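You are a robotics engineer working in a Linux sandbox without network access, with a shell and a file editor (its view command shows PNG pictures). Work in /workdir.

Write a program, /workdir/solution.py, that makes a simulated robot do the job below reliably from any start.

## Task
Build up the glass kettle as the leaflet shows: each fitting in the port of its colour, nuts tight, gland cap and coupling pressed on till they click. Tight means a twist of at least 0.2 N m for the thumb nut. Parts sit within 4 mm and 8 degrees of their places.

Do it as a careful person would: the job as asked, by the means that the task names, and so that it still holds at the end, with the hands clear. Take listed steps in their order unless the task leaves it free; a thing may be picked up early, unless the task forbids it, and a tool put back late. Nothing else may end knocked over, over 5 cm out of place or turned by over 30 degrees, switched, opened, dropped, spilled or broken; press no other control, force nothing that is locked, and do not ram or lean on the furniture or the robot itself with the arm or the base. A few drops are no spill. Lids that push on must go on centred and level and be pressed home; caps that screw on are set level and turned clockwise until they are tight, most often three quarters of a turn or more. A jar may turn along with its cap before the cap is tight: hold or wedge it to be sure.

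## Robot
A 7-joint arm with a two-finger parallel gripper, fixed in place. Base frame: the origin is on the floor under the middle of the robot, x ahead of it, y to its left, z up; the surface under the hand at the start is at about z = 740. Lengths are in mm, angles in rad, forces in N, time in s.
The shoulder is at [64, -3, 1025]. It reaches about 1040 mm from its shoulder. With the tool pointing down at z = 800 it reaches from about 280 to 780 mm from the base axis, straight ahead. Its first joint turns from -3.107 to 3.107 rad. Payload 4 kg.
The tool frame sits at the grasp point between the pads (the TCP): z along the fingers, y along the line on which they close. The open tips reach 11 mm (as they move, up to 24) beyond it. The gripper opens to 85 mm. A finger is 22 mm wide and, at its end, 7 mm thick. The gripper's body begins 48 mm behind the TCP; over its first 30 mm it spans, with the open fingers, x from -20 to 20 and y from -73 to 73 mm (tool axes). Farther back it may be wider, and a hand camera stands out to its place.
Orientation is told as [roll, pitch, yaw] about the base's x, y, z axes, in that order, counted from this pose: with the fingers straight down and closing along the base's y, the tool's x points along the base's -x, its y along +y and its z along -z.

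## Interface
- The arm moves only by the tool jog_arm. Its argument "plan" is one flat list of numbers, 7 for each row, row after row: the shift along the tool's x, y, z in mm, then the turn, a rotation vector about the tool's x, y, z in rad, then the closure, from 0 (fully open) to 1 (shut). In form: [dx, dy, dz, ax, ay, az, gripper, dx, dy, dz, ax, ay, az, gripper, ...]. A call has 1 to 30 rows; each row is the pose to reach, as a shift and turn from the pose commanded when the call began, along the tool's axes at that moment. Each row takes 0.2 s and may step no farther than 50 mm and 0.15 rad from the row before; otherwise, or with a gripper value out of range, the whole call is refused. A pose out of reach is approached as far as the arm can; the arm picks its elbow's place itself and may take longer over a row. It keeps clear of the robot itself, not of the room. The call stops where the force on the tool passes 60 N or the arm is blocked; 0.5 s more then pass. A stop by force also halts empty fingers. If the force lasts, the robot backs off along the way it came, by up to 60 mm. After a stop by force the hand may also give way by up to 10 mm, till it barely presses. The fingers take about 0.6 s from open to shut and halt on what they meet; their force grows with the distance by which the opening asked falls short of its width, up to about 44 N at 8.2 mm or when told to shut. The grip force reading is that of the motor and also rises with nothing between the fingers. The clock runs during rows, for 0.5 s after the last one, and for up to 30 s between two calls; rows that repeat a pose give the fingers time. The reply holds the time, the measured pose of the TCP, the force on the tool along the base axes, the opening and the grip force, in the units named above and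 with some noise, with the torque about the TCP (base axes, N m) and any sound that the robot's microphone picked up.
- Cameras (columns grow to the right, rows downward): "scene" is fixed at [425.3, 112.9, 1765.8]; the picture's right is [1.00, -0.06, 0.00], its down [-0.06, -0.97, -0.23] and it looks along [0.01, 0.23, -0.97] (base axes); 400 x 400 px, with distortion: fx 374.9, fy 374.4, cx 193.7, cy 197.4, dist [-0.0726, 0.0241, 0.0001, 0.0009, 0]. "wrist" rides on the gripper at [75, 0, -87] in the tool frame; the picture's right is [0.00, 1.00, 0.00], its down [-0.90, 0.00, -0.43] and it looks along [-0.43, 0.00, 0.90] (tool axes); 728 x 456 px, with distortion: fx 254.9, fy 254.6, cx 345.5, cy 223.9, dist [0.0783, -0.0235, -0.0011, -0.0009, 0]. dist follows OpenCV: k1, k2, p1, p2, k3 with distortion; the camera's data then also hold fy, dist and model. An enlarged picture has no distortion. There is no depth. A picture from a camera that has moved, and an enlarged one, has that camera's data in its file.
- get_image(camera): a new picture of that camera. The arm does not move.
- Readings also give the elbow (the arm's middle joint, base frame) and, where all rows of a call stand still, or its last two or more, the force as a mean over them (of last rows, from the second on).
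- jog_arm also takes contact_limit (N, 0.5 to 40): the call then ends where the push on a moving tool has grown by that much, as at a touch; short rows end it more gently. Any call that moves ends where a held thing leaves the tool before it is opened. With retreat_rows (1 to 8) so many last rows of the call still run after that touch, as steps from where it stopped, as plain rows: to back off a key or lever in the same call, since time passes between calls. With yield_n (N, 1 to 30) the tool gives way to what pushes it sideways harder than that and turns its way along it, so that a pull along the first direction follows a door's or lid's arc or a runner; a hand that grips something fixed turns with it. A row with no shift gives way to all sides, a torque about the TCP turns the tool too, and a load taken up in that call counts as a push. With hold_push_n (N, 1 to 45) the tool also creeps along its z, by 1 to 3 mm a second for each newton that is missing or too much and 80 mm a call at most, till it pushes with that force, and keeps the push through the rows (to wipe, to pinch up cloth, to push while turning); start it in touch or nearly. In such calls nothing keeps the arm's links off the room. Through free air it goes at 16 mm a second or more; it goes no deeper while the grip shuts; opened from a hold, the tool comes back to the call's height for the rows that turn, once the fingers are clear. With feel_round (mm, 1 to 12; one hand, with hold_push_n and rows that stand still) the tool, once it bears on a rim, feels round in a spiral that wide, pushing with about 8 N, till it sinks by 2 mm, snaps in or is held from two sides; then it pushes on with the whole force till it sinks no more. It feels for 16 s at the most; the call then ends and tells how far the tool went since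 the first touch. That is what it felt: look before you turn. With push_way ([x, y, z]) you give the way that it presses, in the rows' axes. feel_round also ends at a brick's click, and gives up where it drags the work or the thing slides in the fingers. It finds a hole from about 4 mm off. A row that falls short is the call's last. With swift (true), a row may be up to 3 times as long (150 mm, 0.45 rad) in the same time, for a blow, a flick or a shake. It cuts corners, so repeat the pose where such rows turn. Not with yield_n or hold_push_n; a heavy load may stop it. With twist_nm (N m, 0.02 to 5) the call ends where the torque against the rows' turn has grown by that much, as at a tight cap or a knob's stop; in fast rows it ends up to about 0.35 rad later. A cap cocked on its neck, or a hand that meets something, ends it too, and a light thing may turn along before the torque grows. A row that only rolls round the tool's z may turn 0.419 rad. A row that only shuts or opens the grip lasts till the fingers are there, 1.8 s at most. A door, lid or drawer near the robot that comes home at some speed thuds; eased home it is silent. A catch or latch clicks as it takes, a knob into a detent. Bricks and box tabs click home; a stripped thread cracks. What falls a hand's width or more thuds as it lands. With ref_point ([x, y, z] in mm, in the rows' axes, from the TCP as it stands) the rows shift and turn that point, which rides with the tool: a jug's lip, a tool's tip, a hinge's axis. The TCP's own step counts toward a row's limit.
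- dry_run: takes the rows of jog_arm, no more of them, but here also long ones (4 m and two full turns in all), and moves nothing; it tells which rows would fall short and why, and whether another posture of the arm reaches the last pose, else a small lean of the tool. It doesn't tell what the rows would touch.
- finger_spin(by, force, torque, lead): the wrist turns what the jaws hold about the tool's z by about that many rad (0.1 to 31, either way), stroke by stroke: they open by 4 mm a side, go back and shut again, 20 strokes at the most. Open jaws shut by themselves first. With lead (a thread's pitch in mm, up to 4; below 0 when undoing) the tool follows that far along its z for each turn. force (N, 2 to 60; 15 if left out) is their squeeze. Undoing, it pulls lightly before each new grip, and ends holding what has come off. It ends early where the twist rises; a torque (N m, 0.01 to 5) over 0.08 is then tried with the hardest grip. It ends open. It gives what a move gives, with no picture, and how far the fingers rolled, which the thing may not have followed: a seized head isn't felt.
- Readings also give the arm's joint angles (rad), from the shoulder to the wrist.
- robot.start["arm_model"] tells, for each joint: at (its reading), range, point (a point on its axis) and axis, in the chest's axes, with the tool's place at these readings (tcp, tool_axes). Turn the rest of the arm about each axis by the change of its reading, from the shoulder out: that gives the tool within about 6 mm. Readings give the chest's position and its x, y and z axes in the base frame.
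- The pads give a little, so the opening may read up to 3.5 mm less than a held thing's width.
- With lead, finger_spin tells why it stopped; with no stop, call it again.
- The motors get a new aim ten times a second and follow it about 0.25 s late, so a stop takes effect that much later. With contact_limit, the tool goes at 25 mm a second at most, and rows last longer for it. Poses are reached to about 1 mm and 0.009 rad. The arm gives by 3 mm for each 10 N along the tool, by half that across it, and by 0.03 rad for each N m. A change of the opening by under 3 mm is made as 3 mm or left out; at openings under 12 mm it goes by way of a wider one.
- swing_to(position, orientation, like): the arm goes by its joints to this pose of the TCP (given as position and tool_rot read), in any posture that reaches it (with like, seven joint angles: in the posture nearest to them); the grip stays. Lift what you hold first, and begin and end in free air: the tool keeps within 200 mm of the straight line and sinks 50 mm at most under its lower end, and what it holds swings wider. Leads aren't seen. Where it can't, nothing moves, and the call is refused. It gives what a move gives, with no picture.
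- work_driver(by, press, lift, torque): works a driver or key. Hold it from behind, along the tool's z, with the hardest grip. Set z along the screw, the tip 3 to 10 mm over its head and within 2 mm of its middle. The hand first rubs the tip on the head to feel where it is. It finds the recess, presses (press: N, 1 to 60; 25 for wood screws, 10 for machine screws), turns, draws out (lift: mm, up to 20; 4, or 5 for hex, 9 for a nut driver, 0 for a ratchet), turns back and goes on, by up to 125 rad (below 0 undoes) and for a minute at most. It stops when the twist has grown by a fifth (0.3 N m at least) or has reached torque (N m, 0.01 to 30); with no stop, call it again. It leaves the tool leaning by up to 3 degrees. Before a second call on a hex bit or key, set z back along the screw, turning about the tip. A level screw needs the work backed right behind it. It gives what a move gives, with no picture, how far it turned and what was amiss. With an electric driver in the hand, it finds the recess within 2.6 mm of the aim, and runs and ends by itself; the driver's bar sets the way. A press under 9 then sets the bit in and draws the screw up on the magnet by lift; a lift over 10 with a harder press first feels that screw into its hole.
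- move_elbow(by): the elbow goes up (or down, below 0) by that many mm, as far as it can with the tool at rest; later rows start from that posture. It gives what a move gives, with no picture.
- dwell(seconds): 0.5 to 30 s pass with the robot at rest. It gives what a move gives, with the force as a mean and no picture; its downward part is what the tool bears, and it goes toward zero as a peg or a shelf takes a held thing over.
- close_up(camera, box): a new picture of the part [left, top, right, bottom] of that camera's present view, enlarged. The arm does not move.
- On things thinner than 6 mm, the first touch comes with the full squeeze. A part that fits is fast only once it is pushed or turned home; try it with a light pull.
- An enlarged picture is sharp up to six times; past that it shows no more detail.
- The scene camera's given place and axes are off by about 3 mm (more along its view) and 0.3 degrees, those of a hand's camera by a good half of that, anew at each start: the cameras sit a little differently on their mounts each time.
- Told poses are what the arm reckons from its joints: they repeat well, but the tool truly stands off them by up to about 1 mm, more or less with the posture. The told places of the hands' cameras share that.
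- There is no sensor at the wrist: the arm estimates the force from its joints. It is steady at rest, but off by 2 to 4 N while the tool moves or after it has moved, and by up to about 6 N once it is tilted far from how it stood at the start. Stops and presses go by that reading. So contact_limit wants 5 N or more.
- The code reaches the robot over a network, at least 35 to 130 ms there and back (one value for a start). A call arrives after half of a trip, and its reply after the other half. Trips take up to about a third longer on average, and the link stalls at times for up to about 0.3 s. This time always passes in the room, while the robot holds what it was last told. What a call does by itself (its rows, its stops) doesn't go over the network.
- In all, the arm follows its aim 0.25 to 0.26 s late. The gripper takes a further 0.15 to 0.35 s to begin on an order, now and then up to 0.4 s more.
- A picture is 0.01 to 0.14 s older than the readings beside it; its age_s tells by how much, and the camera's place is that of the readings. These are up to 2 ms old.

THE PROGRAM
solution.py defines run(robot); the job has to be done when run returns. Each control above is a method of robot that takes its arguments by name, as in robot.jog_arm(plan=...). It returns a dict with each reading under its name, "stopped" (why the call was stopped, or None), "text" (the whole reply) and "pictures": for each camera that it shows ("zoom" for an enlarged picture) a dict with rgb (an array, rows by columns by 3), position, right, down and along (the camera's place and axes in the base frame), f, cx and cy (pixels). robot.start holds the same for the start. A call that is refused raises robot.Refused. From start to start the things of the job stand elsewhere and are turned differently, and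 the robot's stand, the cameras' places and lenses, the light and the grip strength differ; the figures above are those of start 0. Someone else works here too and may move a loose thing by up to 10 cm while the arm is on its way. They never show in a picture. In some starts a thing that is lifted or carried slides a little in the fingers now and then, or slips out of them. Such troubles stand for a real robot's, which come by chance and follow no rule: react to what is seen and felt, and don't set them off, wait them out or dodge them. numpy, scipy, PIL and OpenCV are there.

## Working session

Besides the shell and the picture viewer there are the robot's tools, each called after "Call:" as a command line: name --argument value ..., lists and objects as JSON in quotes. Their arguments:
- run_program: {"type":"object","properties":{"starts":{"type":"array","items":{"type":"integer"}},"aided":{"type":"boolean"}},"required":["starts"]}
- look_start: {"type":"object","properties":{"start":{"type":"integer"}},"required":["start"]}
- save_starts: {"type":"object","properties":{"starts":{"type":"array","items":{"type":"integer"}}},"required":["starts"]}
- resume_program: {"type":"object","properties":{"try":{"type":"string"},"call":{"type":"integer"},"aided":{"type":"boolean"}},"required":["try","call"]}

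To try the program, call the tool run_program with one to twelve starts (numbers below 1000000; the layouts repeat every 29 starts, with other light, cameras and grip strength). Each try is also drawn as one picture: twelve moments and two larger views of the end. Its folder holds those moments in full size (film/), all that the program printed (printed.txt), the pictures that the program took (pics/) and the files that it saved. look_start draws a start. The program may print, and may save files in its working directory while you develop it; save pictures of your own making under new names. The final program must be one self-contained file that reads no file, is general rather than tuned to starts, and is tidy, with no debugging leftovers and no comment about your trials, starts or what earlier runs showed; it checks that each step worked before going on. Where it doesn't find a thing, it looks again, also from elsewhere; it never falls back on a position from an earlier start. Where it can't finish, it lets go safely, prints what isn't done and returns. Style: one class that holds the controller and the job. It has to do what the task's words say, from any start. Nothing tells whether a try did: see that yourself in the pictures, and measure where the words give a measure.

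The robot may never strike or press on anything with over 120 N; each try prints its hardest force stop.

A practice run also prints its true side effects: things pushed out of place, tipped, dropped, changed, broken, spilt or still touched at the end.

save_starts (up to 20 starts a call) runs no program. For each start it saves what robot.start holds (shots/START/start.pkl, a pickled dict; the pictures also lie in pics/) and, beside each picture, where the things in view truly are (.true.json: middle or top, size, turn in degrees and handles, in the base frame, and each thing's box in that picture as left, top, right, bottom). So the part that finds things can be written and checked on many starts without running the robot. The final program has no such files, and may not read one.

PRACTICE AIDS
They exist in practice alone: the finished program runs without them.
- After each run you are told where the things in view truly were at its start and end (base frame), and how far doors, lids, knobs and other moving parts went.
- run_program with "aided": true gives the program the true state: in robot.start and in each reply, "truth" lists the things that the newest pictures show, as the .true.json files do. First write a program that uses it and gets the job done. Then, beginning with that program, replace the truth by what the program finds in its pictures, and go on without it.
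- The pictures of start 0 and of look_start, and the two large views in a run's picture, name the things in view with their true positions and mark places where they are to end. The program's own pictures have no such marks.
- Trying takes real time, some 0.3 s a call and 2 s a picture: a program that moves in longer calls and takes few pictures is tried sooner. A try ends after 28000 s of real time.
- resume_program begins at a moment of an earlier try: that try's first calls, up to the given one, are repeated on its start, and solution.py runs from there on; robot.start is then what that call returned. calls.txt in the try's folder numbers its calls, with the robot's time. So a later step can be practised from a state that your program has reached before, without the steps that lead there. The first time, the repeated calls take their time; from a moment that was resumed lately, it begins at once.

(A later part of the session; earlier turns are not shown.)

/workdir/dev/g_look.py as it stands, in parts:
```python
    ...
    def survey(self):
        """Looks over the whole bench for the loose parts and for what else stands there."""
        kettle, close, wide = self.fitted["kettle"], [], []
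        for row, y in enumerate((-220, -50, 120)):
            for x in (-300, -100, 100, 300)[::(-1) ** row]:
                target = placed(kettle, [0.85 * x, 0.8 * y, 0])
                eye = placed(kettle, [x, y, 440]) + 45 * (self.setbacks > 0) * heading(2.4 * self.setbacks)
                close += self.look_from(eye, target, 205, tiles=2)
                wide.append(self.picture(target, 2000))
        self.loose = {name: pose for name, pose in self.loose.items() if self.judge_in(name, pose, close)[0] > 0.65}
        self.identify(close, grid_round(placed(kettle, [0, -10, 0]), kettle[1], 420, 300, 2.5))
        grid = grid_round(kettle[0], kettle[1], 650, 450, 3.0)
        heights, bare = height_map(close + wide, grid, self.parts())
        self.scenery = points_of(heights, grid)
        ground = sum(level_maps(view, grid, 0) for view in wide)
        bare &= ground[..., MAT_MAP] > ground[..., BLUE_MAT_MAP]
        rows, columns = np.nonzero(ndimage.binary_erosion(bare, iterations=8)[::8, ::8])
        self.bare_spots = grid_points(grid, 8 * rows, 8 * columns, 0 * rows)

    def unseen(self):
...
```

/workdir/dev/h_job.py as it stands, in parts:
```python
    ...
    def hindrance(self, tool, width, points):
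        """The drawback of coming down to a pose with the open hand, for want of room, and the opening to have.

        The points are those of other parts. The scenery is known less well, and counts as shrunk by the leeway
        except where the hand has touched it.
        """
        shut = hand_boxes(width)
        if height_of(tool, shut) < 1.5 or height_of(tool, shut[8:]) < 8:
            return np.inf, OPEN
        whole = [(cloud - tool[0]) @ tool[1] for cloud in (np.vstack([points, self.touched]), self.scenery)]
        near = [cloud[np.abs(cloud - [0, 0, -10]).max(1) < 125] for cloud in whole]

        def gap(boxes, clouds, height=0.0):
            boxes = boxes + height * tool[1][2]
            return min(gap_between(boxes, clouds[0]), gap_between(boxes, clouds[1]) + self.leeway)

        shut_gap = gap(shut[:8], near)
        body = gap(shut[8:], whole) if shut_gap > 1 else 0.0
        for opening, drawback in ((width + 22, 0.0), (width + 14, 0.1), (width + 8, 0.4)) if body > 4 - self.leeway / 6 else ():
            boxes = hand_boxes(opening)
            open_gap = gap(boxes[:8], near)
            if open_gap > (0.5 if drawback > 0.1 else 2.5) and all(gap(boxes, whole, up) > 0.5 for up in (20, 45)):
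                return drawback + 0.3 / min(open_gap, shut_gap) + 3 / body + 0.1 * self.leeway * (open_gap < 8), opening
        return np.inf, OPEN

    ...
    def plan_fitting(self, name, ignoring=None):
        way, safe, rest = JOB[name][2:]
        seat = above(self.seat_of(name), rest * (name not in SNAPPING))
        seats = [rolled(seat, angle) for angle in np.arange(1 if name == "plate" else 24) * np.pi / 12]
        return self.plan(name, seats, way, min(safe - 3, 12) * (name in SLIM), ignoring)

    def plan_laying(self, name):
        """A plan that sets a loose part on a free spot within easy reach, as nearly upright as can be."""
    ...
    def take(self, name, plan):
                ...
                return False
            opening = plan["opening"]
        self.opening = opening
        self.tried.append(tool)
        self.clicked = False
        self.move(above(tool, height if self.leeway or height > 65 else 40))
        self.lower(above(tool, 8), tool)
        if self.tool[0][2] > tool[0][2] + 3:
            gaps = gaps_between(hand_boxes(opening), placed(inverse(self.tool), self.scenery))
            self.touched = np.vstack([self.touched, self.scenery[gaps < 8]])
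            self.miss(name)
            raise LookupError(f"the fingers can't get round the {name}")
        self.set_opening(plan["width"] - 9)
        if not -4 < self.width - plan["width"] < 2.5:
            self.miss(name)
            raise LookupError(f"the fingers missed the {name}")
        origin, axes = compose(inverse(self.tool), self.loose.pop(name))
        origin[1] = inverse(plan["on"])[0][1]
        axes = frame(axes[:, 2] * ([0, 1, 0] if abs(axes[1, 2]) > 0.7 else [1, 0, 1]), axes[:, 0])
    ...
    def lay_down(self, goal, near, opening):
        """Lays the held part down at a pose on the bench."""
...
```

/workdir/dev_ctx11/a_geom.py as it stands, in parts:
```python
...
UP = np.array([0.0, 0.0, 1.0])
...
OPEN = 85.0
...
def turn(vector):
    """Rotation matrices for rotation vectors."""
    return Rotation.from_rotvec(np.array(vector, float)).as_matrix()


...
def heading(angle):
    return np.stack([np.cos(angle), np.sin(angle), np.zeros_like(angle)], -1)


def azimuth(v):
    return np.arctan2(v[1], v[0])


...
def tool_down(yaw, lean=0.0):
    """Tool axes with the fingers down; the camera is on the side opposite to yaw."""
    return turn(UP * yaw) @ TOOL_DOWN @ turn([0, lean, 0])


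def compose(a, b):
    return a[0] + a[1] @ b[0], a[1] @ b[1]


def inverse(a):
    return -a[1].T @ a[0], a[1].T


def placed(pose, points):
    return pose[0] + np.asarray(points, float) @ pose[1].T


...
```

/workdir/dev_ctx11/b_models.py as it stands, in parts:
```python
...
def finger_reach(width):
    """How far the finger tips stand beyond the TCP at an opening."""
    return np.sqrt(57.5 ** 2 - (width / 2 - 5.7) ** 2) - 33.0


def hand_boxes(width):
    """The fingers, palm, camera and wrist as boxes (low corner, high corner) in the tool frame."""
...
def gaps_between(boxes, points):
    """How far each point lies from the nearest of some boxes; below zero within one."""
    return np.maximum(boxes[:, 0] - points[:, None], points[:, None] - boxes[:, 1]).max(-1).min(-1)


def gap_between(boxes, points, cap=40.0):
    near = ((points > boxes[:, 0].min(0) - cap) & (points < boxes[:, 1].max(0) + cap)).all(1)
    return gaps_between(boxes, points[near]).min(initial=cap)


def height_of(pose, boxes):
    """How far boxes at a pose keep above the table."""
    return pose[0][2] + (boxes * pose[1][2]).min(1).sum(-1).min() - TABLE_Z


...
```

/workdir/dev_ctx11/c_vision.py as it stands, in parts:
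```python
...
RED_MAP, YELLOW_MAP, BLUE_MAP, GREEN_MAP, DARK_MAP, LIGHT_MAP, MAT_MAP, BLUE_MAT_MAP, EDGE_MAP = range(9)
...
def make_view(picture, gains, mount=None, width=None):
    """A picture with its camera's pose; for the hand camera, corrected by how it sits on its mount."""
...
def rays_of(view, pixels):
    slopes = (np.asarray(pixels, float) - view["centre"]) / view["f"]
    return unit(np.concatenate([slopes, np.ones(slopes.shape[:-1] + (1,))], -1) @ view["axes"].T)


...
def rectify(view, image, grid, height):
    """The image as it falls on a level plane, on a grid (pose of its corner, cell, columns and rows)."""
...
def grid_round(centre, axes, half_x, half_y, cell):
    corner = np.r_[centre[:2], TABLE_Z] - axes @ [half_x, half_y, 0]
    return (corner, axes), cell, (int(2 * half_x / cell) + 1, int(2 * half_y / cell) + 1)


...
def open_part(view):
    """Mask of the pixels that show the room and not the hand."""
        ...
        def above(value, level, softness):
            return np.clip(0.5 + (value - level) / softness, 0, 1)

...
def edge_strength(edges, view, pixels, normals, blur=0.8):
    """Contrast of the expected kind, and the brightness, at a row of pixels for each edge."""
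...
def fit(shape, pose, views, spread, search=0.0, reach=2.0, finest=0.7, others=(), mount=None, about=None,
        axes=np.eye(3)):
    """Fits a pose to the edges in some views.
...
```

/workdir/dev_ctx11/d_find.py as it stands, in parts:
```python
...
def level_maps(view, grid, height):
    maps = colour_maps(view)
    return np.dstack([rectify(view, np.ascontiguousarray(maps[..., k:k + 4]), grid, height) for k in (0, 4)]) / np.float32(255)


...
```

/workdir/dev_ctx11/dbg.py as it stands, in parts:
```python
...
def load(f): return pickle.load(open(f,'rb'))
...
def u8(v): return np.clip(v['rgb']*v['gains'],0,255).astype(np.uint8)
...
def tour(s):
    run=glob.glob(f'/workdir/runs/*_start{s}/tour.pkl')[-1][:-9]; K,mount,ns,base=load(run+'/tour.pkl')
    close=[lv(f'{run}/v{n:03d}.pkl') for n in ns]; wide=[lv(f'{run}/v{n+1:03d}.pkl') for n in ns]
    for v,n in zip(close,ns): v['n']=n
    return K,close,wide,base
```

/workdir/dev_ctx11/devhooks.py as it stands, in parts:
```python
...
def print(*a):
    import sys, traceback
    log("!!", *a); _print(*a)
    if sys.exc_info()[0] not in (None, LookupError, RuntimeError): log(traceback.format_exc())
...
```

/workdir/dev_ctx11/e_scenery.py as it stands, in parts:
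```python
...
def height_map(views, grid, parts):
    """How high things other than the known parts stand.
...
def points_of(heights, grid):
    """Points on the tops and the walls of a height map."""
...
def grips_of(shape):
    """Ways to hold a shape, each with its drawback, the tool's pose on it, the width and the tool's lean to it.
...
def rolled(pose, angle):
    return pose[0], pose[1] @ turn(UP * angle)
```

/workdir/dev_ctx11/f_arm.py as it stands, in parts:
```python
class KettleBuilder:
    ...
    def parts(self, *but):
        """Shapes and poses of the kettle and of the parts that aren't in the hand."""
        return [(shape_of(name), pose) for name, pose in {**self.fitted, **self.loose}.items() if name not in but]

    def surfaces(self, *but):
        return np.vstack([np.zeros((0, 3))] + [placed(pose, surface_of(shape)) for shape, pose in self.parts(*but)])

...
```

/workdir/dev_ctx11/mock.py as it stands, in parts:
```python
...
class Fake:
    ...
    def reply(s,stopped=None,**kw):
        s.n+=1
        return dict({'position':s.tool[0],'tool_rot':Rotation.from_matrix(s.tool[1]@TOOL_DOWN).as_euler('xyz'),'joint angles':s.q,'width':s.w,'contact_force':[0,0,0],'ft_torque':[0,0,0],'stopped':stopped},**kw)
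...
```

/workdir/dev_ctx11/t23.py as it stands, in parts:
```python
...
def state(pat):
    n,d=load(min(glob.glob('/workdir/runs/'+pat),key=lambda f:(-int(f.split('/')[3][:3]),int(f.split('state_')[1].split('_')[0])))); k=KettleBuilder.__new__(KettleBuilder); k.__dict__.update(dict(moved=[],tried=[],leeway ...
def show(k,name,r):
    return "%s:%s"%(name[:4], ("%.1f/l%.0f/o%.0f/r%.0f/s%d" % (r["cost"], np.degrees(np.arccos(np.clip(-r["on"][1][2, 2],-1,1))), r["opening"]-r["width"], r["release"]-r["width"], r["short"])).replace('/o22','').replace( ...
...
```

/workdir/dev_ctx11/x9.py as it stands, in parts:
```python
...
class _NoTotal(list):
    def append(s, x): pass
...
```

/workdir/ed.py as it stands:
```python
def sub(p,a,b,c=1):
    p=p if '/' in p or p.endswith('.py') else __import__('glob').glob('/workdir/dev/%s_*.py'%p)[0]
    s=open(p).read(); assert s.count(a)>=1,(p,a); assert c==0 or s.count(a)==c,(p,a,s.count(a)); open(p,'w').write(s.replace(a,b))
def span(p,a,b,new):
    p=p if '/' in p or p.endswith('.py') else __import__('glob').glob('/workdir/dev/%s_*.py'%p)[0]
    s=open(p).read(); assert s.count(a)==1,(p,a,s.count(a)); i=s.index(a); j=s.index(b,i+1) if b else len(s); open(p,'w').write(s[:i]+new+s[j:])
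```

View /workdir/pics/m2.png

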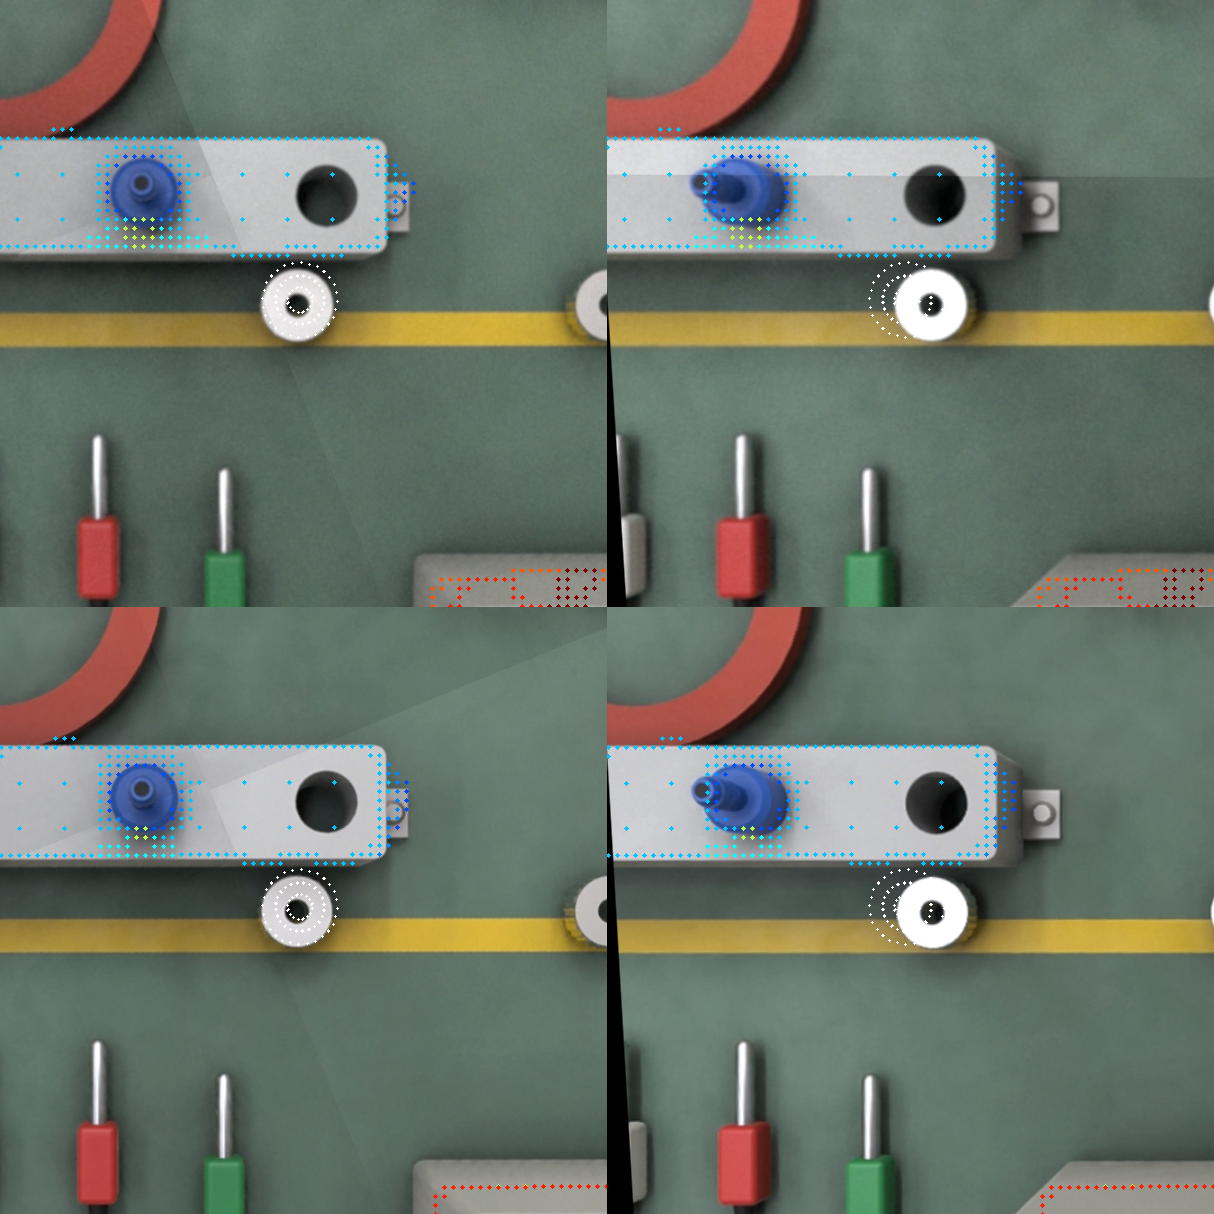

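```bash
cd /workdir && python3 - <<'E'
exec(open('/workdir/ed.py').read())
sub('h','''            gaps = gaps_between(hand_boxes(opening), placed(inverse(self.tool), self.scenery))
            self.touched = np.vstack([self.touched, self.scenery[gaps < 8]])
''','''            near = self.scenery[gaps_between(hand_boxes(opening), placed(inverse(self.tool), self.scenery)) < 10]
            self.touched = np.vstack([self.touched, *(near + 3 * heading(k * np.pi / 4) for k in range(8))])
''')
sub('h','''        except where the hand has touched it.
''','''        except where the hand has touched it: there it counts as grown.
''')
E
cat > /tmp/t5.py <<'E'
exec(open('/workdir/dev/t23.py').read().split("if __name__")[0])
k=state('039_start213/state_*nut2.pkl'); name='nut 3'
# true rack as a box (from the photo): x<521.5, -351<y<-312, top 780
def true_gap(t,w):
    xs=np.arange(380,522,1.); P=np.vstack([np.c_[xs,0*xs-350.5,0*xs+z] for z in range(742,781,2)])
    return min(gap_between(hand_boxes(w),(P-t[0]-[0,0,u])@t[1]) for u in range(0,50,3))
for rnd in range(4):
    for k.leeway in (0,3,6,9):
        r=k.plan_fitting(name) or k.plan_laying(name)
        if r: break
    t=compose(k.loose[name],r['on']); g=true_gap(t,r['opening']); print(rnd,k.leeway,show(k,name,r),t[0].round(),'yaw %.0f'%np.degrees(azimuth(t[1][:,1])),'true gap %.1f'%g)
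    if g>0.5: break
    k.tried.append(t); b=above(t,17)
    near=k.scenery[gaps_between(hand_boxes(r['opening']),placed(inverse(b),k.scenery))<10]
    k.touched=np.vstack([k.touched,*(near+3*heading(j*np.pi/4) for j in range(8))])
E
python3 /tmp/t5.py
```

```text
0 0 nut :3.1/l45/o8 [ 488. -376.  773.] yaw 159 true gap -3.6
1 3 nut :3.5/l30/o8 [ 491. -373.  774.] yaw -11 true gap -1.5Traceback (most recent call last):
  File "/tmp/t5.py", line 11, in <module>
    t=compose(k.loose[name],r['on']); g=true_gap(t,r['opening']); print(rnd,k.leeway,show(k,name,r),t[0].round(),'yaw %.0f'%np.degrees(azimuth(t[1][:,1])),'true gap %.1f'%g)
                            ~^^^^^^
TypeError: 'NoneType' object is not subscriptable
```

```bash
cd /workdir && cat > /tmp/t6.py <<'E'
exec(open('/workdir/dev/t23.py').read().split("if __name__")[0])
for run in ('039_start213','036_start184'):
    k=state(run+'/state_*nut2.pkl'); name='nut 3'; pose=k.loose[name]; P=k.surfaces(name)
    for g in grips_of('nut'):
        if g['lean']==0 and abs(g['tool'][0][:2]).max()>3:
            for roll in np.arange(72)*np.pi/36:
                t=compose(rolled(pose,roll),g['tool'])
                if t[0][1]<pose[0][1]-6.7 and t[1][1,0]<0:
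                    b=hand_boxes(g['width']+8); o=[]
                    for nm,C in (('parts',P),('scen',k.scenery)):
                        c=(C-t[0])@t[1]; G=np.maximum(b[:,0]-c[:,None],c[:,None]-b[:,1]).max(-1)
                        for lab,sl in (('fing',slice(0,8)),('body',slice(8,None))):
                            i,j=np.unravel_index(G[:,sl].argmin(),G[:,sl].shape); o.append('%s/%s %.1f box%d %s'%(nm,lab,G[:,sl].min(),j,C[i].round()))
                    print(run[-3:],'yaw %.0f'%np.degrees(azimuth(t[1][:,1])),*o,sep=' | ')
E
python3 /tmp/t6.py
```

```text
213 | yaw 167 | parts/fing 3.3 box6 [ 446. -340.  792.] | parts/body 8.5 box1 [ 444. -333.  810.] | scen/fing -4.3 box2 [ 464. -370.  755.] | scen/body 20.1 box0 [ 434. -343.  797.]
213 | yaw 172 | parts/fing 5.0 box6 [ 442. -342.  792.] | parts/body 10.6 box1 [ 441. -335.  810.] | scen/fing -4.3 box2 [ 464. -373.  755.] | scen/body 20.1 box0 [ 434. -343.  797.]
213 | yaw 177 | parts/fing 9.2 box6 [ 439. -342.  792.] | parts/body 15.1 box1 [ 439. -336.  810.] | scen/fing -4.3 box2 [ 467. -370.  755.] | scen/body 20.1 box0 [ 434. -343.  797.]
213 | yaw -178 | parts/fing 13.8 box6 [ 439. -342.  792.] | parts/body 19.7 box1 [ 439. -336.  810.] | scen/fing -4.3 box2 [ 467. -373.  755.] | scen/body 20.1 box0 [ 434. -343.  797.]
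213 | yaw -173 | parts/fing 18.1 box6 [ 442. -342.  792.] | parts/body 23.5 box1 [ 447. -337.  794.] | scen/fing -4.3 box2 [ 470. -373.  755.] | scen/body 20.1 box1 [ 434. -343.  797.]
213 | yaw -168 | parts/fing 22.1 box6 [ 442. -342.  792.] | parts/body 23.5 box1 [ 443. -339.  794.] | scen/fing -3.3 box0 [ 473. -376.  749.] | scen/body 20.1 box1 [ 434. -346.  797.]
184 | yaw 167 | parts/fing 3.1 box6 [ 446. -340.  792.] | parts/body 8.5 box1 [ 444. -333.  810.] | scen/fing -4.2 box2 [ 468. -370.  755.] | scen/body 20.2 box0 [ 440. -340.  797.]
184 | yaw 172 | parts/fing 4.8 box6 [ 442. -342.  792.] | parts/body 10.4 box1 [ 441. -335.  810.] | scen/fing -4.2 box3 [ 513. -373.  755.] | scen/body 20.2 box0 [ 440. -340.  797.]
184 | yaw 177 | parts/fing 9.0 box6 [ 439. -342.  787.] | parts/body 14.9 box1 [ 439. -336.  805.] | scen/fing -4.2 box3 [ 516. -373.  755.] | scen/body 20.2 box0 [ 440. -340.  797.]
184 | yaw -178 | parts/fing 13.6 box6 [ 439. -342.  783.] | parts/body 19.5 box1 [ 439. -336.  799.] | scen/fing -4.2 box3 [ 516. -370.  755.] | scen/body 20.2 box0 [ 440. -340.  797.]
184 | yaw -173 | parts/fing 18.0 box6 [ 442. -342.  779.] | parts/body 23.2 box1 [ 434. -338.  794.] | scen/fing -4.2 box3 [ 516. -370.  755.] | scen/body 20.2 box1 [ 440. -340.  797.]
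184 | yaw -168 | parts/fing 21.9 box6 [ 442. -342.  779.] | parts/body 23.2 box1 [ 441. -340.  794.] | scen/fing -4.2 box3 [ 516. -370.  755.] | scen/body 20.3 box1 [ 440. -343.  797.]
184 | yaw -163 | parts/fing 25.6 box6 [ 442. -342.  779.] | parts/body 25.2 box1 [ 442. -342.  792.] | scen/fing -4.2 box3 [ 516. -370.  755.] | scen/body 23.3 box4 [ 558. -460.  827.]
```

```bash
cd /workdir && grep -n "def level_maps" -A8 dev/d_find.py; grep -n "def colour_maps" -A26 dev/c_vision.py; cat > /tmp/t7.py <<'E'
exec(open('/workdir/dev/t23.py').read().split("if __name__")[0])
ims=[]
for s in map(int,sys.argv[1:]):
    k=state(f'*_start{s}/state_*survey.pkl'); K,close,wide,base=tour(s)
    grid=grid_round(K[0],K[1],650,450,3.0); heights,bare=height_map(close+wide,grid,k.parts())
    ground=sum(level_maps(v,grid,0) for v in wide); pickle.dump((heights,ground),open(f'/tmp/g{s}.pkl','wb'))
    seen=sum(rectify(v,open_part(v).astype(np.uint8),grid,0).astype(float) for v in wide)
    ph=sum(rectify(v,u8(v)*open_part(v)[...,None].astype(np.uint8),grid,0).astype(float) for v in wide)/np.maximum(seen,1)[...,None]
    y=ground[...,YELLOW_MAP]/np.maximum(ground[...,YELLOW_MAP].max(),1e-3)
    ims.append(np.hstack([np.uint8(ph)[::-1],cv2.applyColorMap(np.uint8(np.clip(heights*4,0,255)),cv2.COLORMAP_JET)[::-1],cv2.cvtColor(np.uint8(255*y),cv2.COLOR_GRAY2BGR)[::-1]])); print(ground[...,YELLOW_MAP].max(),ground[...,MAT_MAP].max())
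cv2.imwrite('/workdir/pics/m.png',np.vstack(ims))
E
python3 /tmp/t7.py 213 206 190
```

```text
34:def level_maps(view, grid, height):
35-    maps = colour_maps(view)
36-    return np.dstack([rectify(view, np.ascontiguousarray(maps[..., k:k + 4]), grid, height) for k in (0, 4)]) / np.float32(255)
37-
38-
39-def find_flange(views):
40-    """Likely places of the kettle's dark flange, the best first."""
41-    cell = 4.0
42-    grid = grid_round(np.array([400.0, 0.0]), np.eye(3), 700, 900, cell)
153:def colour_maps(view):
154-    """How far (0 to 255) each pixel is red, yellow, blue, green, dark, light, green mat or blue mat."""
155-    if "maps" not in view:
156-        def above(value, level, softness):
157-            return np.clip(0.5 + (value - level) / softness, 0, 1)
158-
159-        logs = np.log(cv2.GaussianBlur(view["rgb"] * view["gains"], (0, 0), 0.8) + 3)
160-        u, v = logs[..., 0] - logs[..., 1], logs[..., 2] - logs[..., 1]
161-        light = logs.max(-1) - np.log(123, dtype=np.float32)
162-        red = above(u, 0.42, 0.2) * above(v, -0.5, 0.2)
163-        yellow = above(-v, 0.4, 0.2) * above(u, -0.1, 0.1) * (1 - red)
164-        blue = above(v, 0.33, 0.14)
165-        green = above(-u, 0.43, 0.15) * above(-v, 0.2, 0.1)
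166-        rest = np.clip(1 - red - yellow - blue - green, 0, 1)
167-        lit = above(light, -0.95, 0.3)
168-        mat = rest * lit * above(-u - 0.6 * v, 0.14, 0.08) * above(-u, 0.08, 0.05) * above(-v, 0.0, 0.06)
169-        blue_mat = (rest - mat) * lit * above(v - u, 0.2, 0.1)
170-        grey = rest - mat - blue_mat
171-        pale = above(light, -0.1, 0.3)
172-        maps = np.stack([red, yellow, blue, green, grey * (1 - pale), grey * pale, mat, blue_mat], -1)
173-        view["maps"] = (255 * maps * open_part(view)[..., None]).astype(np.uint8)
174-    return view["maps"]
175-
176-
177-def edge_map(view):
178-    """How far (0 to 1) each pixel lies on an edge."""
179-    logs = np.log(cv2.GaussianBlur(view["rgb"] @ view["gains"], (0, 0), 0.7) + 40)
8.0 11.913726
10.0 12.0
8.596079 12.0
```

View /workdir/pics/m.png

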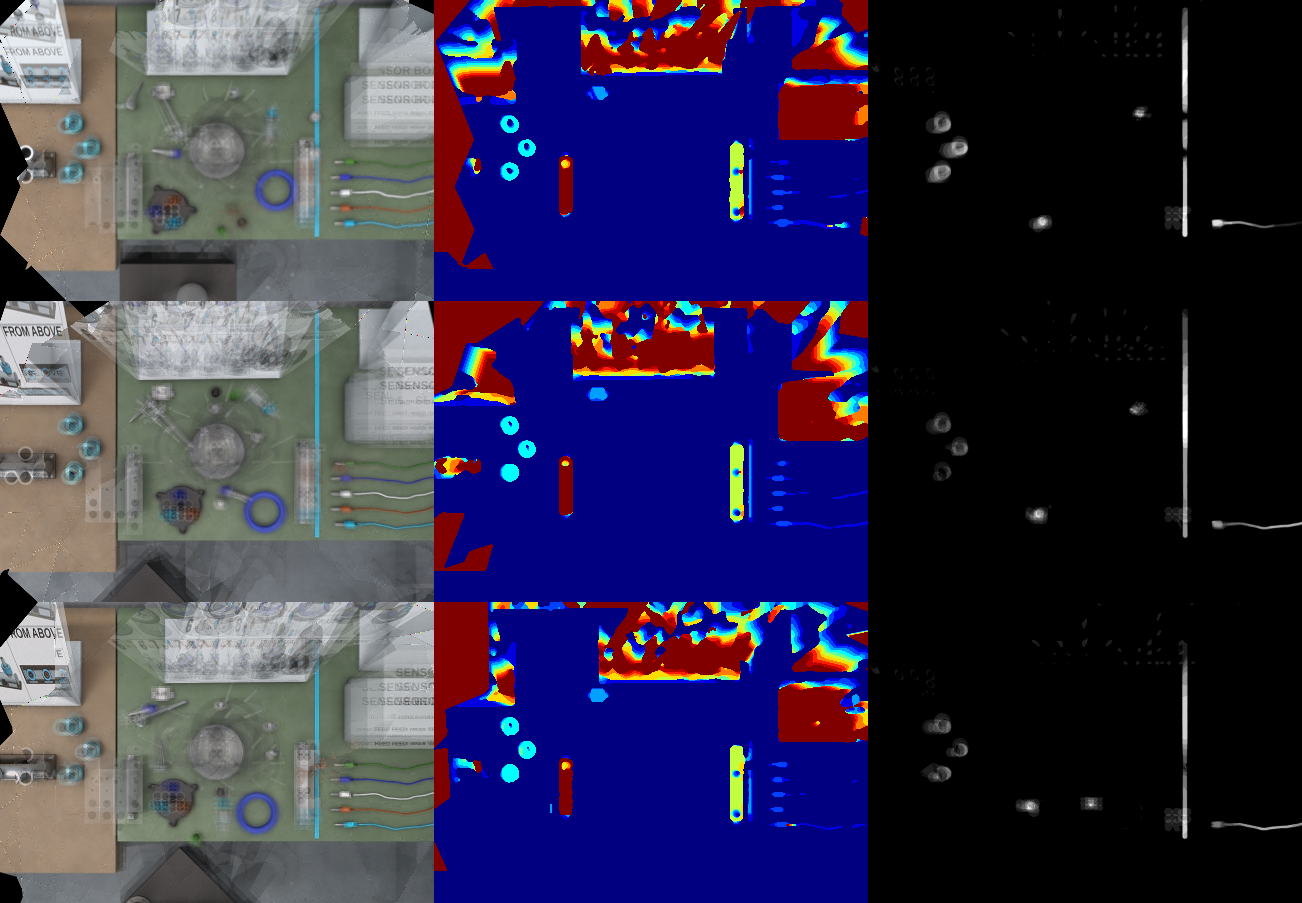

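```bash
cd /workdir && python3 - <<'E'
exec(open('/workdir/ed.py').read())
sub('g','''        self.scenery = points_of(heights, grid)
        ground = sum(level_maps(view, grid, 0) for view in wide)
''','''        ground = sum(level_maps(view, grid, 0) for view in wide)
        tape = ndimage.binary_opening(ground[..., YELLOW_MAP] > 1.5, np.ones((25, 1)))
        heights[ndimage.binary_dilation(tape, iterations=2) & (heights < 25)] = 0
        self.scenery = points_of(heights, grid)
''')
sub('h','placed(inverse(self.tool), self.scenery)) < 10]','placed(inverse(self.tool), self.scenery)) < 7]')
E
python3 - <<'E'
s=open('/tmp/t5.py').read()
s=s.replace("# true rack","""heights,ground=load('/tmp/g213.pkl'); K=tour(213)[0]; grid=grid_round(K[0],K[1],650,450,3.0)
tape = ndimage.binary_opening(ground[..., YELLOW_MAP] > 1.5, np.ones((25, 1)))
m=ndimage.binary_dilation(tape, iterations=2) & (heights < 25); print('erased',(heights[m]>0).sum()); heights[m]=0; k.scenery=points_of(heights,grid)
# true rack""").replace('<10]','<7]')
open('/tmp/t5.py','w').write(s)
E
python3 /tmp/t5.py; grep -h "^!!" runs/039_start{225,206,209,187,189}/log.txt
```

```text
erased 408
0 0 nut :1.3/l15 [ 492. -370.  770.] yaw 179 true gap 2.6
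!! Trying again: the plate slipped out of the fingers.
!! Trying again: the funnel slipped out of the fingers.
!! The kettle is built up.
!! Trying again: the thermometer isn't where it was.
!! The kettle is built up.
!! Trying again: the stirrer slipped out of the fingers.
!! Trying again: the fingers missed the nut 1.
!! The kettle is built up.
!! Trying again: the fingers missed the plate.
!! The kettle is built up.
!! Trying again: the fingers missed the plate.
!! The kettle is built up.
```

```bash
cd /workdir && for s in 187 189 209; do echo "--- $s"; grep -v " pic \|MEASURE" runs/039_start$s/log.txt | grep -B9 -A24 "fingers missed" | sed 's/ r[0-9]* / /;s/{.contact_limit.: 7.0}/CL/;s/jog_a/j/;s/tz [-0-9.]* //;s/q3 [-0-9.]*//;s/\] \[[^]]*\] f/] f/' | awk 'NR<=10 || /JUDGE/ {print} /IDENT/ {match($0,/.(plate|nut 1).: \([^)]*\)/); print "IDENT",substr($0,RSTART,RLENGTH)}' | cut -c1-130; done
```

```text
--- 187
  #193 t284 swing 0  p [386.8, 228.2, 971.1] f [0.7, 0.6, 1.0] w 48.4 0.0   
  #194 t286 j 3  p [386.2, 227.5, 901.0] f [0.0, -0.2, 0.0] w 48.4 0.1   
  #196 t288 j 5  p [325.0, 260.8, 861.3] f [0.1, -0.5, -0.6] w 48.4 0.0   
JUDGE plate [195, 197] [324. 260. 762.] tilt 0 merit 1.01
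JUDGE plate [197] [324. 260. 762.] tilt 0 merit 0.93
  #198 t290 j 1  p [324.1, 259.8, 835.3] f [-1.4, 0.6, 0.9] w 48.4 0.1   
  #199 t292 j 7 CL p [324.2, 260.4, 803.3] f [0.9, 0.6, 0.6] w 48.4 0.1   
  #200 t294 j 4 CL p [324.2, 260.3, 795.0] f [-0.2, 0.2, 0.6] w 48.4 0.0   
  #201 t295 j 1  p [324.2, 260.3, 795.0] f [0.0, 0.1, 0.5] w 17.7 0.1   
!! Trying again: the fingers missed the plate.
IDENT 'nut 1': ([687, 295, 749], 0)
--- 189
  #191 t280 swing 0  p [452.3, 201.7, 969.6] f [-1.5, 1.6, -0.1] w 48.7 0.1   
  #192 t282 j 3  p [451.6, 201.0, 897.7] f [-1.3, 0.5, -0.1] w 48.7 0.1   
  #194 t283 j 5  p [391.2, 236.5, 859.2] f [-1.6, 1.6, 0.8] w 48.7 0.1   
JUDGE plate [193, 195] [391. 236. 762.] tilt 0 merit 1.01
JUDGE plate [195] [391. 236. 762.] tilt 0 merit 0.91
  #196 t286 j 1  p [391.9, 236.8, 832.7] f [-1.0, 0.1, 1.5] w 48.7 0.0   
  #197 t288 j 7 CL p [391.7, 235.9, 800.8] f [-0.9, 0.9, -0.4] w 48.7 0.1   
  #198 t289 j 4 CL p [391.6, 236.6, 792.9] f [-1.2, 1.2, -0.7] w 48.7 0.1   
  #199 t290 j 1  p [391.6, 236.5, 793.0] f [-1.2, 1.6, -1.0] w 18.0 0.1   
!! Trying again: the fingers missed the plate.
IDENT 'nut 1': ([873, 81, 748], 0)
--- 209
  #262 t441 swing 0  p [651.3, 363.8, 1014.6] f [-1.0, 0.8, -1.6] w 49.1 0.1   
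  #263 t443 j 5  p [651.3, 364.6, 875.1] f [-0.5, 0.5, -0.2] w 49.1 0.1   
  #265 t445 j 6  p [715.2, 335.0, 835.7] f [0.5, 0.5, -1.0] w 49.1 0.1   
JUDGE nut 1 [264, 266] [717. 338. 748.] tilt 0 merit 1.23
JUDGE nut 1 [266] [717. 339. 748.] tilt 0 merit 1.24
  #267 t446 j 1  p [715.7, 335.0, 809.1] f [-0.1, 1.0, -1.5] w 49.1 0.0   
  #268 t448 j 7 CL p [715.4, 334.3, 776.9] f [-0.1, -0.3, -0.8] w 49.1 0.0   
  #269 t450 j 4 CL p [714.9, 335.4, 769.8] f [-0.9, -0.9, -0.5] w 49.1 0.1   
  #270 t451 j 1  p [714.9, 335.3, 770.2] f [-0.7, -0.8, -0.6] w 15.9 0.1   
!! Trying again: the fingers missed the nut 1.
IDENT 'nut 1': ([668, 411, 749], 0)
JUDGE nut 1 [300, 302] [668. 411. 748.] tilt 0 merit 1.23
JUDGE nut 1 [300, 302] [668. 411. 753.] tilt 179 merit 0.74
JUDGE nut 1 [302] [668. 411. 748.] tilt 0 merit 1.25
```

```bash
cd /workdir && python3 build.py && awk 'length>120{print FILENAME":"FNR": "$0}' dev/[a-h]_*.py; python3 - <<'E'
import ast,re
src=open('/workdir/solution.py').read(); t=ast.parse(src)
names=[n.name for n in ast.walk(t) if isinstance(n,(ast.FunctionDef,ast.ClassDef))]
names+=[x.id for n in t.body if isinstance(n,ast.Assign) for tg in n.targets for x in ast.walk(tg) if isinstance(x,ast.Name)]
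names+=[(a.asname or a.name) for n in t.body if isinstance(n,(ast.Import,ast.ImportFrom)) for a in n.names]
print('unused',[n for n in names if len(re.findall(r'\b'+n+r'\b',src))<2])
print('classes',[n.name for n in ast.walk(t) if isinstance(n,ast.ClassDef)], len(src.splitlines()))
for f in ast.walk(t):
    if isinstance(f,ast.FunctionDef):
        used={x.id for x in ast.walk(f) if isinstance(x,ast.Name) and isinstance(x.ctx,ast.Load)}
        st={x.id for x in ast.walk(f) if isinstance(x,ast.Name) and isinstance(x.ctx,ast.Store)}|{a.arg for a in f.args.args}
        u=st-used-{'_','self'}
        if u: print(f.name,u)
E
sed -n 1,30p dev/a_geom.py; cat dev/z_run.py; grep -n "#" dev/[a-d]_*.py | grep -v -- "-----" | cut -c1-170
```

```text
dev/c_vision.py:319:         contrast, brightness = edge_strength(edges, view, pixels[:, None] + stride * moves, normals, max(0.6 * stride, 0.8))
dev/d_find.py:36:     return np.dstack([rectify(view, np.ascontiguousarray(maps[..., k:k + 4]), grid, height) for k in (0, 4)]) / np.float32(255)
dev/d_find.py:235:             tilted = [fit(shape, (foot, turn(lean) @ axes), chosen, [5, 5, 5, 0.1, 0.1, 0.1], 6, 5, 1.3) for lean in leans]
dev/e_scenery.py:127:         feet += [(tip + np.sin(lean) * (10 * outward - 11 * axis) - (low + rise) * axis, 0.0) for rise in (1.5, 3.5, 5.5)]
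dev/f_arm.py:53:         jammed = np.linalg.norm(self.force) > 25 or any(word in (reply["stopped"] or "") for word in ("force", "blocked"))
dev/f_arm.py:69:         return shift + rotation @ self.zero_tool[0], rotation @ self.zero_tool[1], np.stack(points, 1), np.stack(axes, 1)
dev/g_look.py:14:             views.append(make_view(self.robot.get_image(camera="wrist")["pictures"]["wrist"], self.gains, self.mount, OPEN))
dev/g_look.py:78:                 known = self.parts("stirrer" if "stirrer" in self.fitted and shape in ("plate", "gland", "cap") else None)
dev/g_look.py:112:         pose = fit(shape, pose, views, spread, search=1.5 * max(spread), reach=2.5, finest=1.0, others=others, axes=pose[1])[0]
dev/g_look.py:116:         """How well the views bear out a loose part at about this pose (about 1 for a true one), and its measured pose."""
dev/g_look.py:137:             oddness += (0.1 if self.tried else 0.2) * (not upright) + 0.002 * max(np.linalg.norm((pose[0] - kettle[0])[:2]) - 350, 0)
dev/h_job.py:26:         for opening, drawback in ((width + 22, 0.0), (width + 14, 0.1), (width + 8, 0.4)) if body > 4 - self.leeway / 6 else ():
dev/h_job.py:45:                 choices += [(grip, roll, tool) for roll, tool in tools if tool[1][2, 2] < -0.3 and height_of(tool, boxes) > 1.5]
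dev/h_job.py:51:             costs += [np.linalg.norm(tool[0] - position) < 10 and np.abs(tool[1] - axes).max() < 0.3 for _, _, tool in choices]
dev/h_job.py:336:         tools = [(top + finger_reach(self.opening) * UP, tool_down(yaw + angle)) for angle in np.linspace(-1.6, 1.6, 13)]
dev/h_job.py:423:         """Turns a nut clockwise by at most an angle; returns whether it resisted a fresh stroke with this twist (N m)."""
dev/h_job.py:466:             self.lay_down(self.held["from"], compose(self.held["from"], inverse(self.held["pose"])), self.held["opening"])
unused ['rays_of', 'run', '__init__']
classes ['KettleBuilder'] 2111
"""Builds up the glass kettle in the order of its leaflet.

Every part is described as one or more solids of revolution. The hand camera finds the parts by
their colours and measures them by fitting their edges, on the bench, in the fingers and in place.
Lengths are in mm, angles in rad; a pose is a pair (origin, axes) in the base frame.
"""
import contextlib
import itertools
from functools import lru_cache

import cv2
import numpy as np
from scipy import ndimage
from scipy.spatial import cKDTree
from scipy.spatial.transform import Rotation

UP = np.array([0.0, 0.0, 1.0])
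TOOL_DOWN = np.diag([-1.0, 1.0, -1.0])
TABLE_Z = 740.0
CAMERA_AT = np.array([75.0, 0.0, -87.5])
CAMERA_LEAN = 0.4454
WRIST_LENGTH = 310.0
OPEN = 85.0
GIVE = 0.15  # mm that the arm gives sideways for each newton


# ---------------------------------------------------------------- geometry

def unit(v):
    v = np.asarray(v, float)


def run(robot):
    KettleBuilder(robot).build()
dev/a_geom.py:24:GIVE = 0.15  # mm that the arm gives sideways for each newton
dev/c_vision.py:3:#                     red  yellow  blue  green  black  hole  white
dev/d_find.py:3:# What marks a part in a picture: the mark's height on the part, the merit that a true sighting usually has,
dev/d_find.py:4:# and rings (map, inner radius, outer radius, weight).
dev/d_find.py:128:        radii = np.minimum(radii, 21.0)  # it rests on two of its blades
```

```bash
cd /workdir && grep -n "rays_of" dev/*.py | cut -c1-100; grep -n "def rays_of" -B2 -A8 dev/c_vision.py; sed -n 316,321p dev/c_vision.py; sed -n 232,237p dev/d_find.py; sed -n 8,14p dev/g_look.py
```

```text
dev/c_vision.py:91:def rays_of(view, pixels):
89-
90-
91:def rays_of(view, pixels):
92-    slopes = (np.asarray(pixels, float) - view["centre"]) / view["f"]
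93-    return unit(np.concatenate([slopes, np.ones(slopes.shape[:-1] + (1,))], -1) @ view["axes"].T)
94-
95-
96-def in_picture(view, pixels, margin=0):
97-    height, width = view["rgb"].shape[:2]
98-    return ((pixels >= margin) & (pixels <= np.array([width, height]) - 1 - margin)).all(-1)
99-
        centre, stride = placed(pose, edges["points"].mean(0)), max(step / np.median(scale), 1.0)
        moves = np.round((project(view, centre + shifts)[0] - project(view, centre)[0]) / stride)
        moves, index = np.unique(moves, axis=0, return_inverse=True)
        contrast, brightness = edge_strength(edges, view, pixels[:, None] + stride * moves, normals, max(0.6 * stride, 0.8))
        total = total + (edges["weight"] @ (contrast / (contrast + 0.15 * brightness)))[index.ravel()]
    return shifts[total.argmax()]
            if foot[2] < TABLE_Z + 30:
                matches.append((0.5, (foot * [1, 1, 0] + TABLE_Z * UP, axes), chosen, 1))
            leans = np.vstack([np.zeros(3), 0.2 * heading(np.arange(6) * np.pi / 3)])
            tilted = [fit(shape, (foot, turn(lean) @ axes), chosen, [5, 5, 5, 0.1, 0.1, 0.1], 6, 5, 1.3) for lean in leans]
            matches.append((0.4, max(tilted, key=lambda result: result[1])[0], chosen, 0))
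        else:
            scene = pictures["scene"]
            for centre in find_flange(views + [make_view(scene, balance_of([scene]))])[:2]:
                if self.calibrate(centre):
                    return
            self.travel((self.base + 400 * heading(aside) + (TABLE_Z + 380) * UP, tool_down(aside + np.pi)))
            pictures = self.robot.get_image(camera="scene")["pictures"]
            views.append(make_view(self.robot.get_image(camera="wrist")["pictures"]["wrist"], self.gains, self.mount, OPEN))
```

```bash
cd /workdir && python3 - <<'E'
exec(open('/workdir/ed.py').read())
span('c','def rays_of(view, pixels):','def in_picture','')
sub('c','''        contrast, brightness = edge_strength(edges, view, pixels[:, None] + stride * moves, normals, max(0.6 * stride, 0.8))
''','''        samples = pixels[:, None] + stride * moves
        contrast, brightness = edge_strength(edges, view, samples, normals, max(0.6 * stride, 0.8))
''')
sub('d','''    return np.dstack([rectify(view, np.ascontiguousarray(maps[..., k:k + 4]), grid, height) for k in (0, 4)]) / np.float32(255)
''','''    halves = [rectify(view, np.ascontiguousarray(maps[..., k:k + 4]), grid, height) for k in (0, 4)]
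    return np.dstack(halves) / np.float32(255)
''')
sub('d','''            tilted = [fit(shape, (foot, turn(lean) @ axes), chosen, [5, 5, 5, 0.1, 0.1, 0.1], 6, 5, 1.3) for lean in leans]
''','''            tilted = [fit(shape, (foot, turn(lean) @ axes), chosen, [5, 5, 5, 0.1, 0.1, 0.1], 6, 5, 1.3)
                      for lean in leans]
''')
sub('e','''        feet += [(tip + np.sin(lean) * (10 * outward - 11 * axis) - (low + rise) * axis, 0.0) for rise in (1.5, 3.5, 5.5)]
''','''        feet += [(tip + np.sin(lean) * (10 * outward - 11 * axis) - (low + rise) * axis, 0.0)
                 for rise in (1.5, 3.5, 5.5)]
''')
sub('f','''        jammed = np.linalg.norm(self.force) > 25 or any(word in (reply["stopped"] or "") for word in ("force", "blocked"))
        if jammed and not options and np.any(rows):
''','''        halted = any(word in (reply["stopped"] or "") for word in ("force", "blocked"))
        if (halted or np.linalg.norm(self.force) > 25) and not options and np.any(rows):
''')
sub('f','''        return shift + rotation @ self.zero_tool[0], rotation @ self.zero_tool[1], np.stack(points, 1), np.stack(axes, 1)
''','''        return (shift + rotation @ self.zero_tool[0], rotation @ self.zero_tool[1],
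                np.stack(points, 1), np.stack(axes, 1))
''')
sub('g','''            views.append(make_view(self.robot.get_image(camera="wrist")["pictures"]["wrist"], self.gains, self.mount, OPEN))
''','''            wrist = self.robot.get_image(camera="wrist")["pictures"]["wrist"]
            views.append(make_view(wrist, self.gains, self.mount, OPEN))
''')
sub('g','''                known = self.parts("stirrer" if "stirrer" in self.fitted and shape in ("plate", "gland", "cap") else None)
''','''                round_shaft = "stirrer" in self.fitted and shape in ("ring", "plate", "gland", "cap")
                known = self.parts("stirrer" if round_shaft else None)
''')
sub('g','''        pose = fit(shape, pose, views, spread, search=1.5 * max(spread), reach=2.5, finest=1.0, others=others, axes=pose[1])[0]
''','''        pose = fit(shape, pose, views, spread, search=1.5 * max(spread), reach=2.5, finest=1.0, others=others,
                   axes=pose[1])[0]
''')
sub('g','''"""How well the views bear out a loose part at about this pose (about 1 for a true one), and its measured pose."""''','''"""How well the views bear out a loose part near this pose (about 1 for a true one), and its measured pose."""''')
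sub('g','''            oddness += (0.1 if self.tried else 0.2) * (not upright) + 0.002 * max(np.linalg.norm((pose[0] - kettle[0])[:2]) - 350, 0)
''','''            oddness += (0.1 if self.tried else 0.2) * (not upright)
            oddness += 0.002 * max(np.linalg.norm((pose[0] - kettle[0])[:2]) - 350, 0)
''')
sub('h','''        body = gap(shut[8:], whole) if shut_gap > 1 else 0.0
        for opening, drawback in ((width + 22, 0.0), (width + 14, 0.1), (width + 8, 0.4)) if body > 4 - self.leeway / 6 else ():
''','''        body = gap(shut[8:], whole) if shut_gap > 1 else 0.0
        if body <= 4 - self.leeway / 6:
            return np.inf, OPEN
        for opening, drawback in ((width + 22, 0.0), (width + 14, 0.1), (width + 8, 0.4)):
''')
sub('h','''                choices += [(grip, roll, tool) for roll, tool in tools if tool[1][2, 2] < -0.3 and height_of(tool, boxes) > 1.5]
''','''                choices += [(grip, roll, tool) for roll, tool in tools
                            if tool[1][2, 2] < -0.3 and height_of(tool, boxes) > 1.5]
''')
sub('h','''            costs += [np.linalg.norm(tool[0] - position) < 10 and np.abs(tool[1] - axes).max() < 0.3 for _, _, tool in choices]
''','''            costs += [np.linalg.norm(tool[0] - position) < 10 and np.abs(tool[1] - axes).max() < 0.3
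                      for _, _, tool in choices]
''')
sub('h','''        tools = [(top + finger_reach(self.opening) * UP, tool_down(yaw + angle)) for angle in np.linspace(-1.6, 1.6, 13)]
''','''        place = top + finger_reach(self.opening) * UP
        tools = [(place, tool_down(yaw + angle)) for angle in np.linspace(-1.6, 1.6, 13)]
''')
sub('h','''"""Turns a nut clockwise by at most an angle; returns whether it resisted a fresh stroke with this twist (N m)."""''','''"""Turns a nut clockwise by at most an angle; returns whether it resisted a fresh stroke with a twist (N m)."""''')
sub('h','''            self.lay_down(self.held["from"], compose(self.held["from"], inverse(self.held["pose"])), self.held["opening"])
''','''            place = self.held["from"]
            self.lay_down(place, compose(place, inverse(self.held["pose"])), self.held["opening"])
''')
E
awk 'length>120{print FILENAME":"FNR": "$0}' dev/[a-h]_*.py; (OMP_NUM_THREADS=1 timeout 500 python3 dev/t19.py 213 > /tmp/a.txt 2>&1; OMP_NUM_THREADS=1 timeout 300 python3 -u dev/mock.py 189 >> /tmp/a.txt 2>&1) & OMP_NUM_THREADS=1 timeout 500 python3 -u dev/mock.py 225 213 2>&1 | tail; wait; cat /tmp/a.txt
```

```text
   lay aside condenser True
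The kettle is built up.
   limit [ 0.7   0.88  0.    0.07 -0.    2.19  0.  ] rise nozzle
225 calls 400 time 614 least room -2.9 ('funnel', array([632., 165., 848.])) cpu 72
The kettle is built up.
213 calls 383 time 582 least room 0.6 ('funnel', array([ 514., -119., 1035.])) cpu 58
10 plat .96| ring 1.15| coup 1.04| stop .98|.62~ nozz .91|.61~ funn .98| pock .96| stir 1.11|.53 nut 1.23,1.10,1.00|.65~ cond .82|.42~ cap 1.06|.66~ glan .93|.47 ther .99|.64 cpu 59
The kettle is built up.
   limit [0.53 0.87 0.   0.21 0.   2.06 0.  ] rise nozzle
   unreachable [ 575.963  302.776 1166.03 ] [0.53 0.87 0.   0.21 0.   2.06 0.  ] rise nozzle
189 calls 381 time 582 least room -8.4 ('stirrer', array([434., 465., 851.])) cpu 72
```

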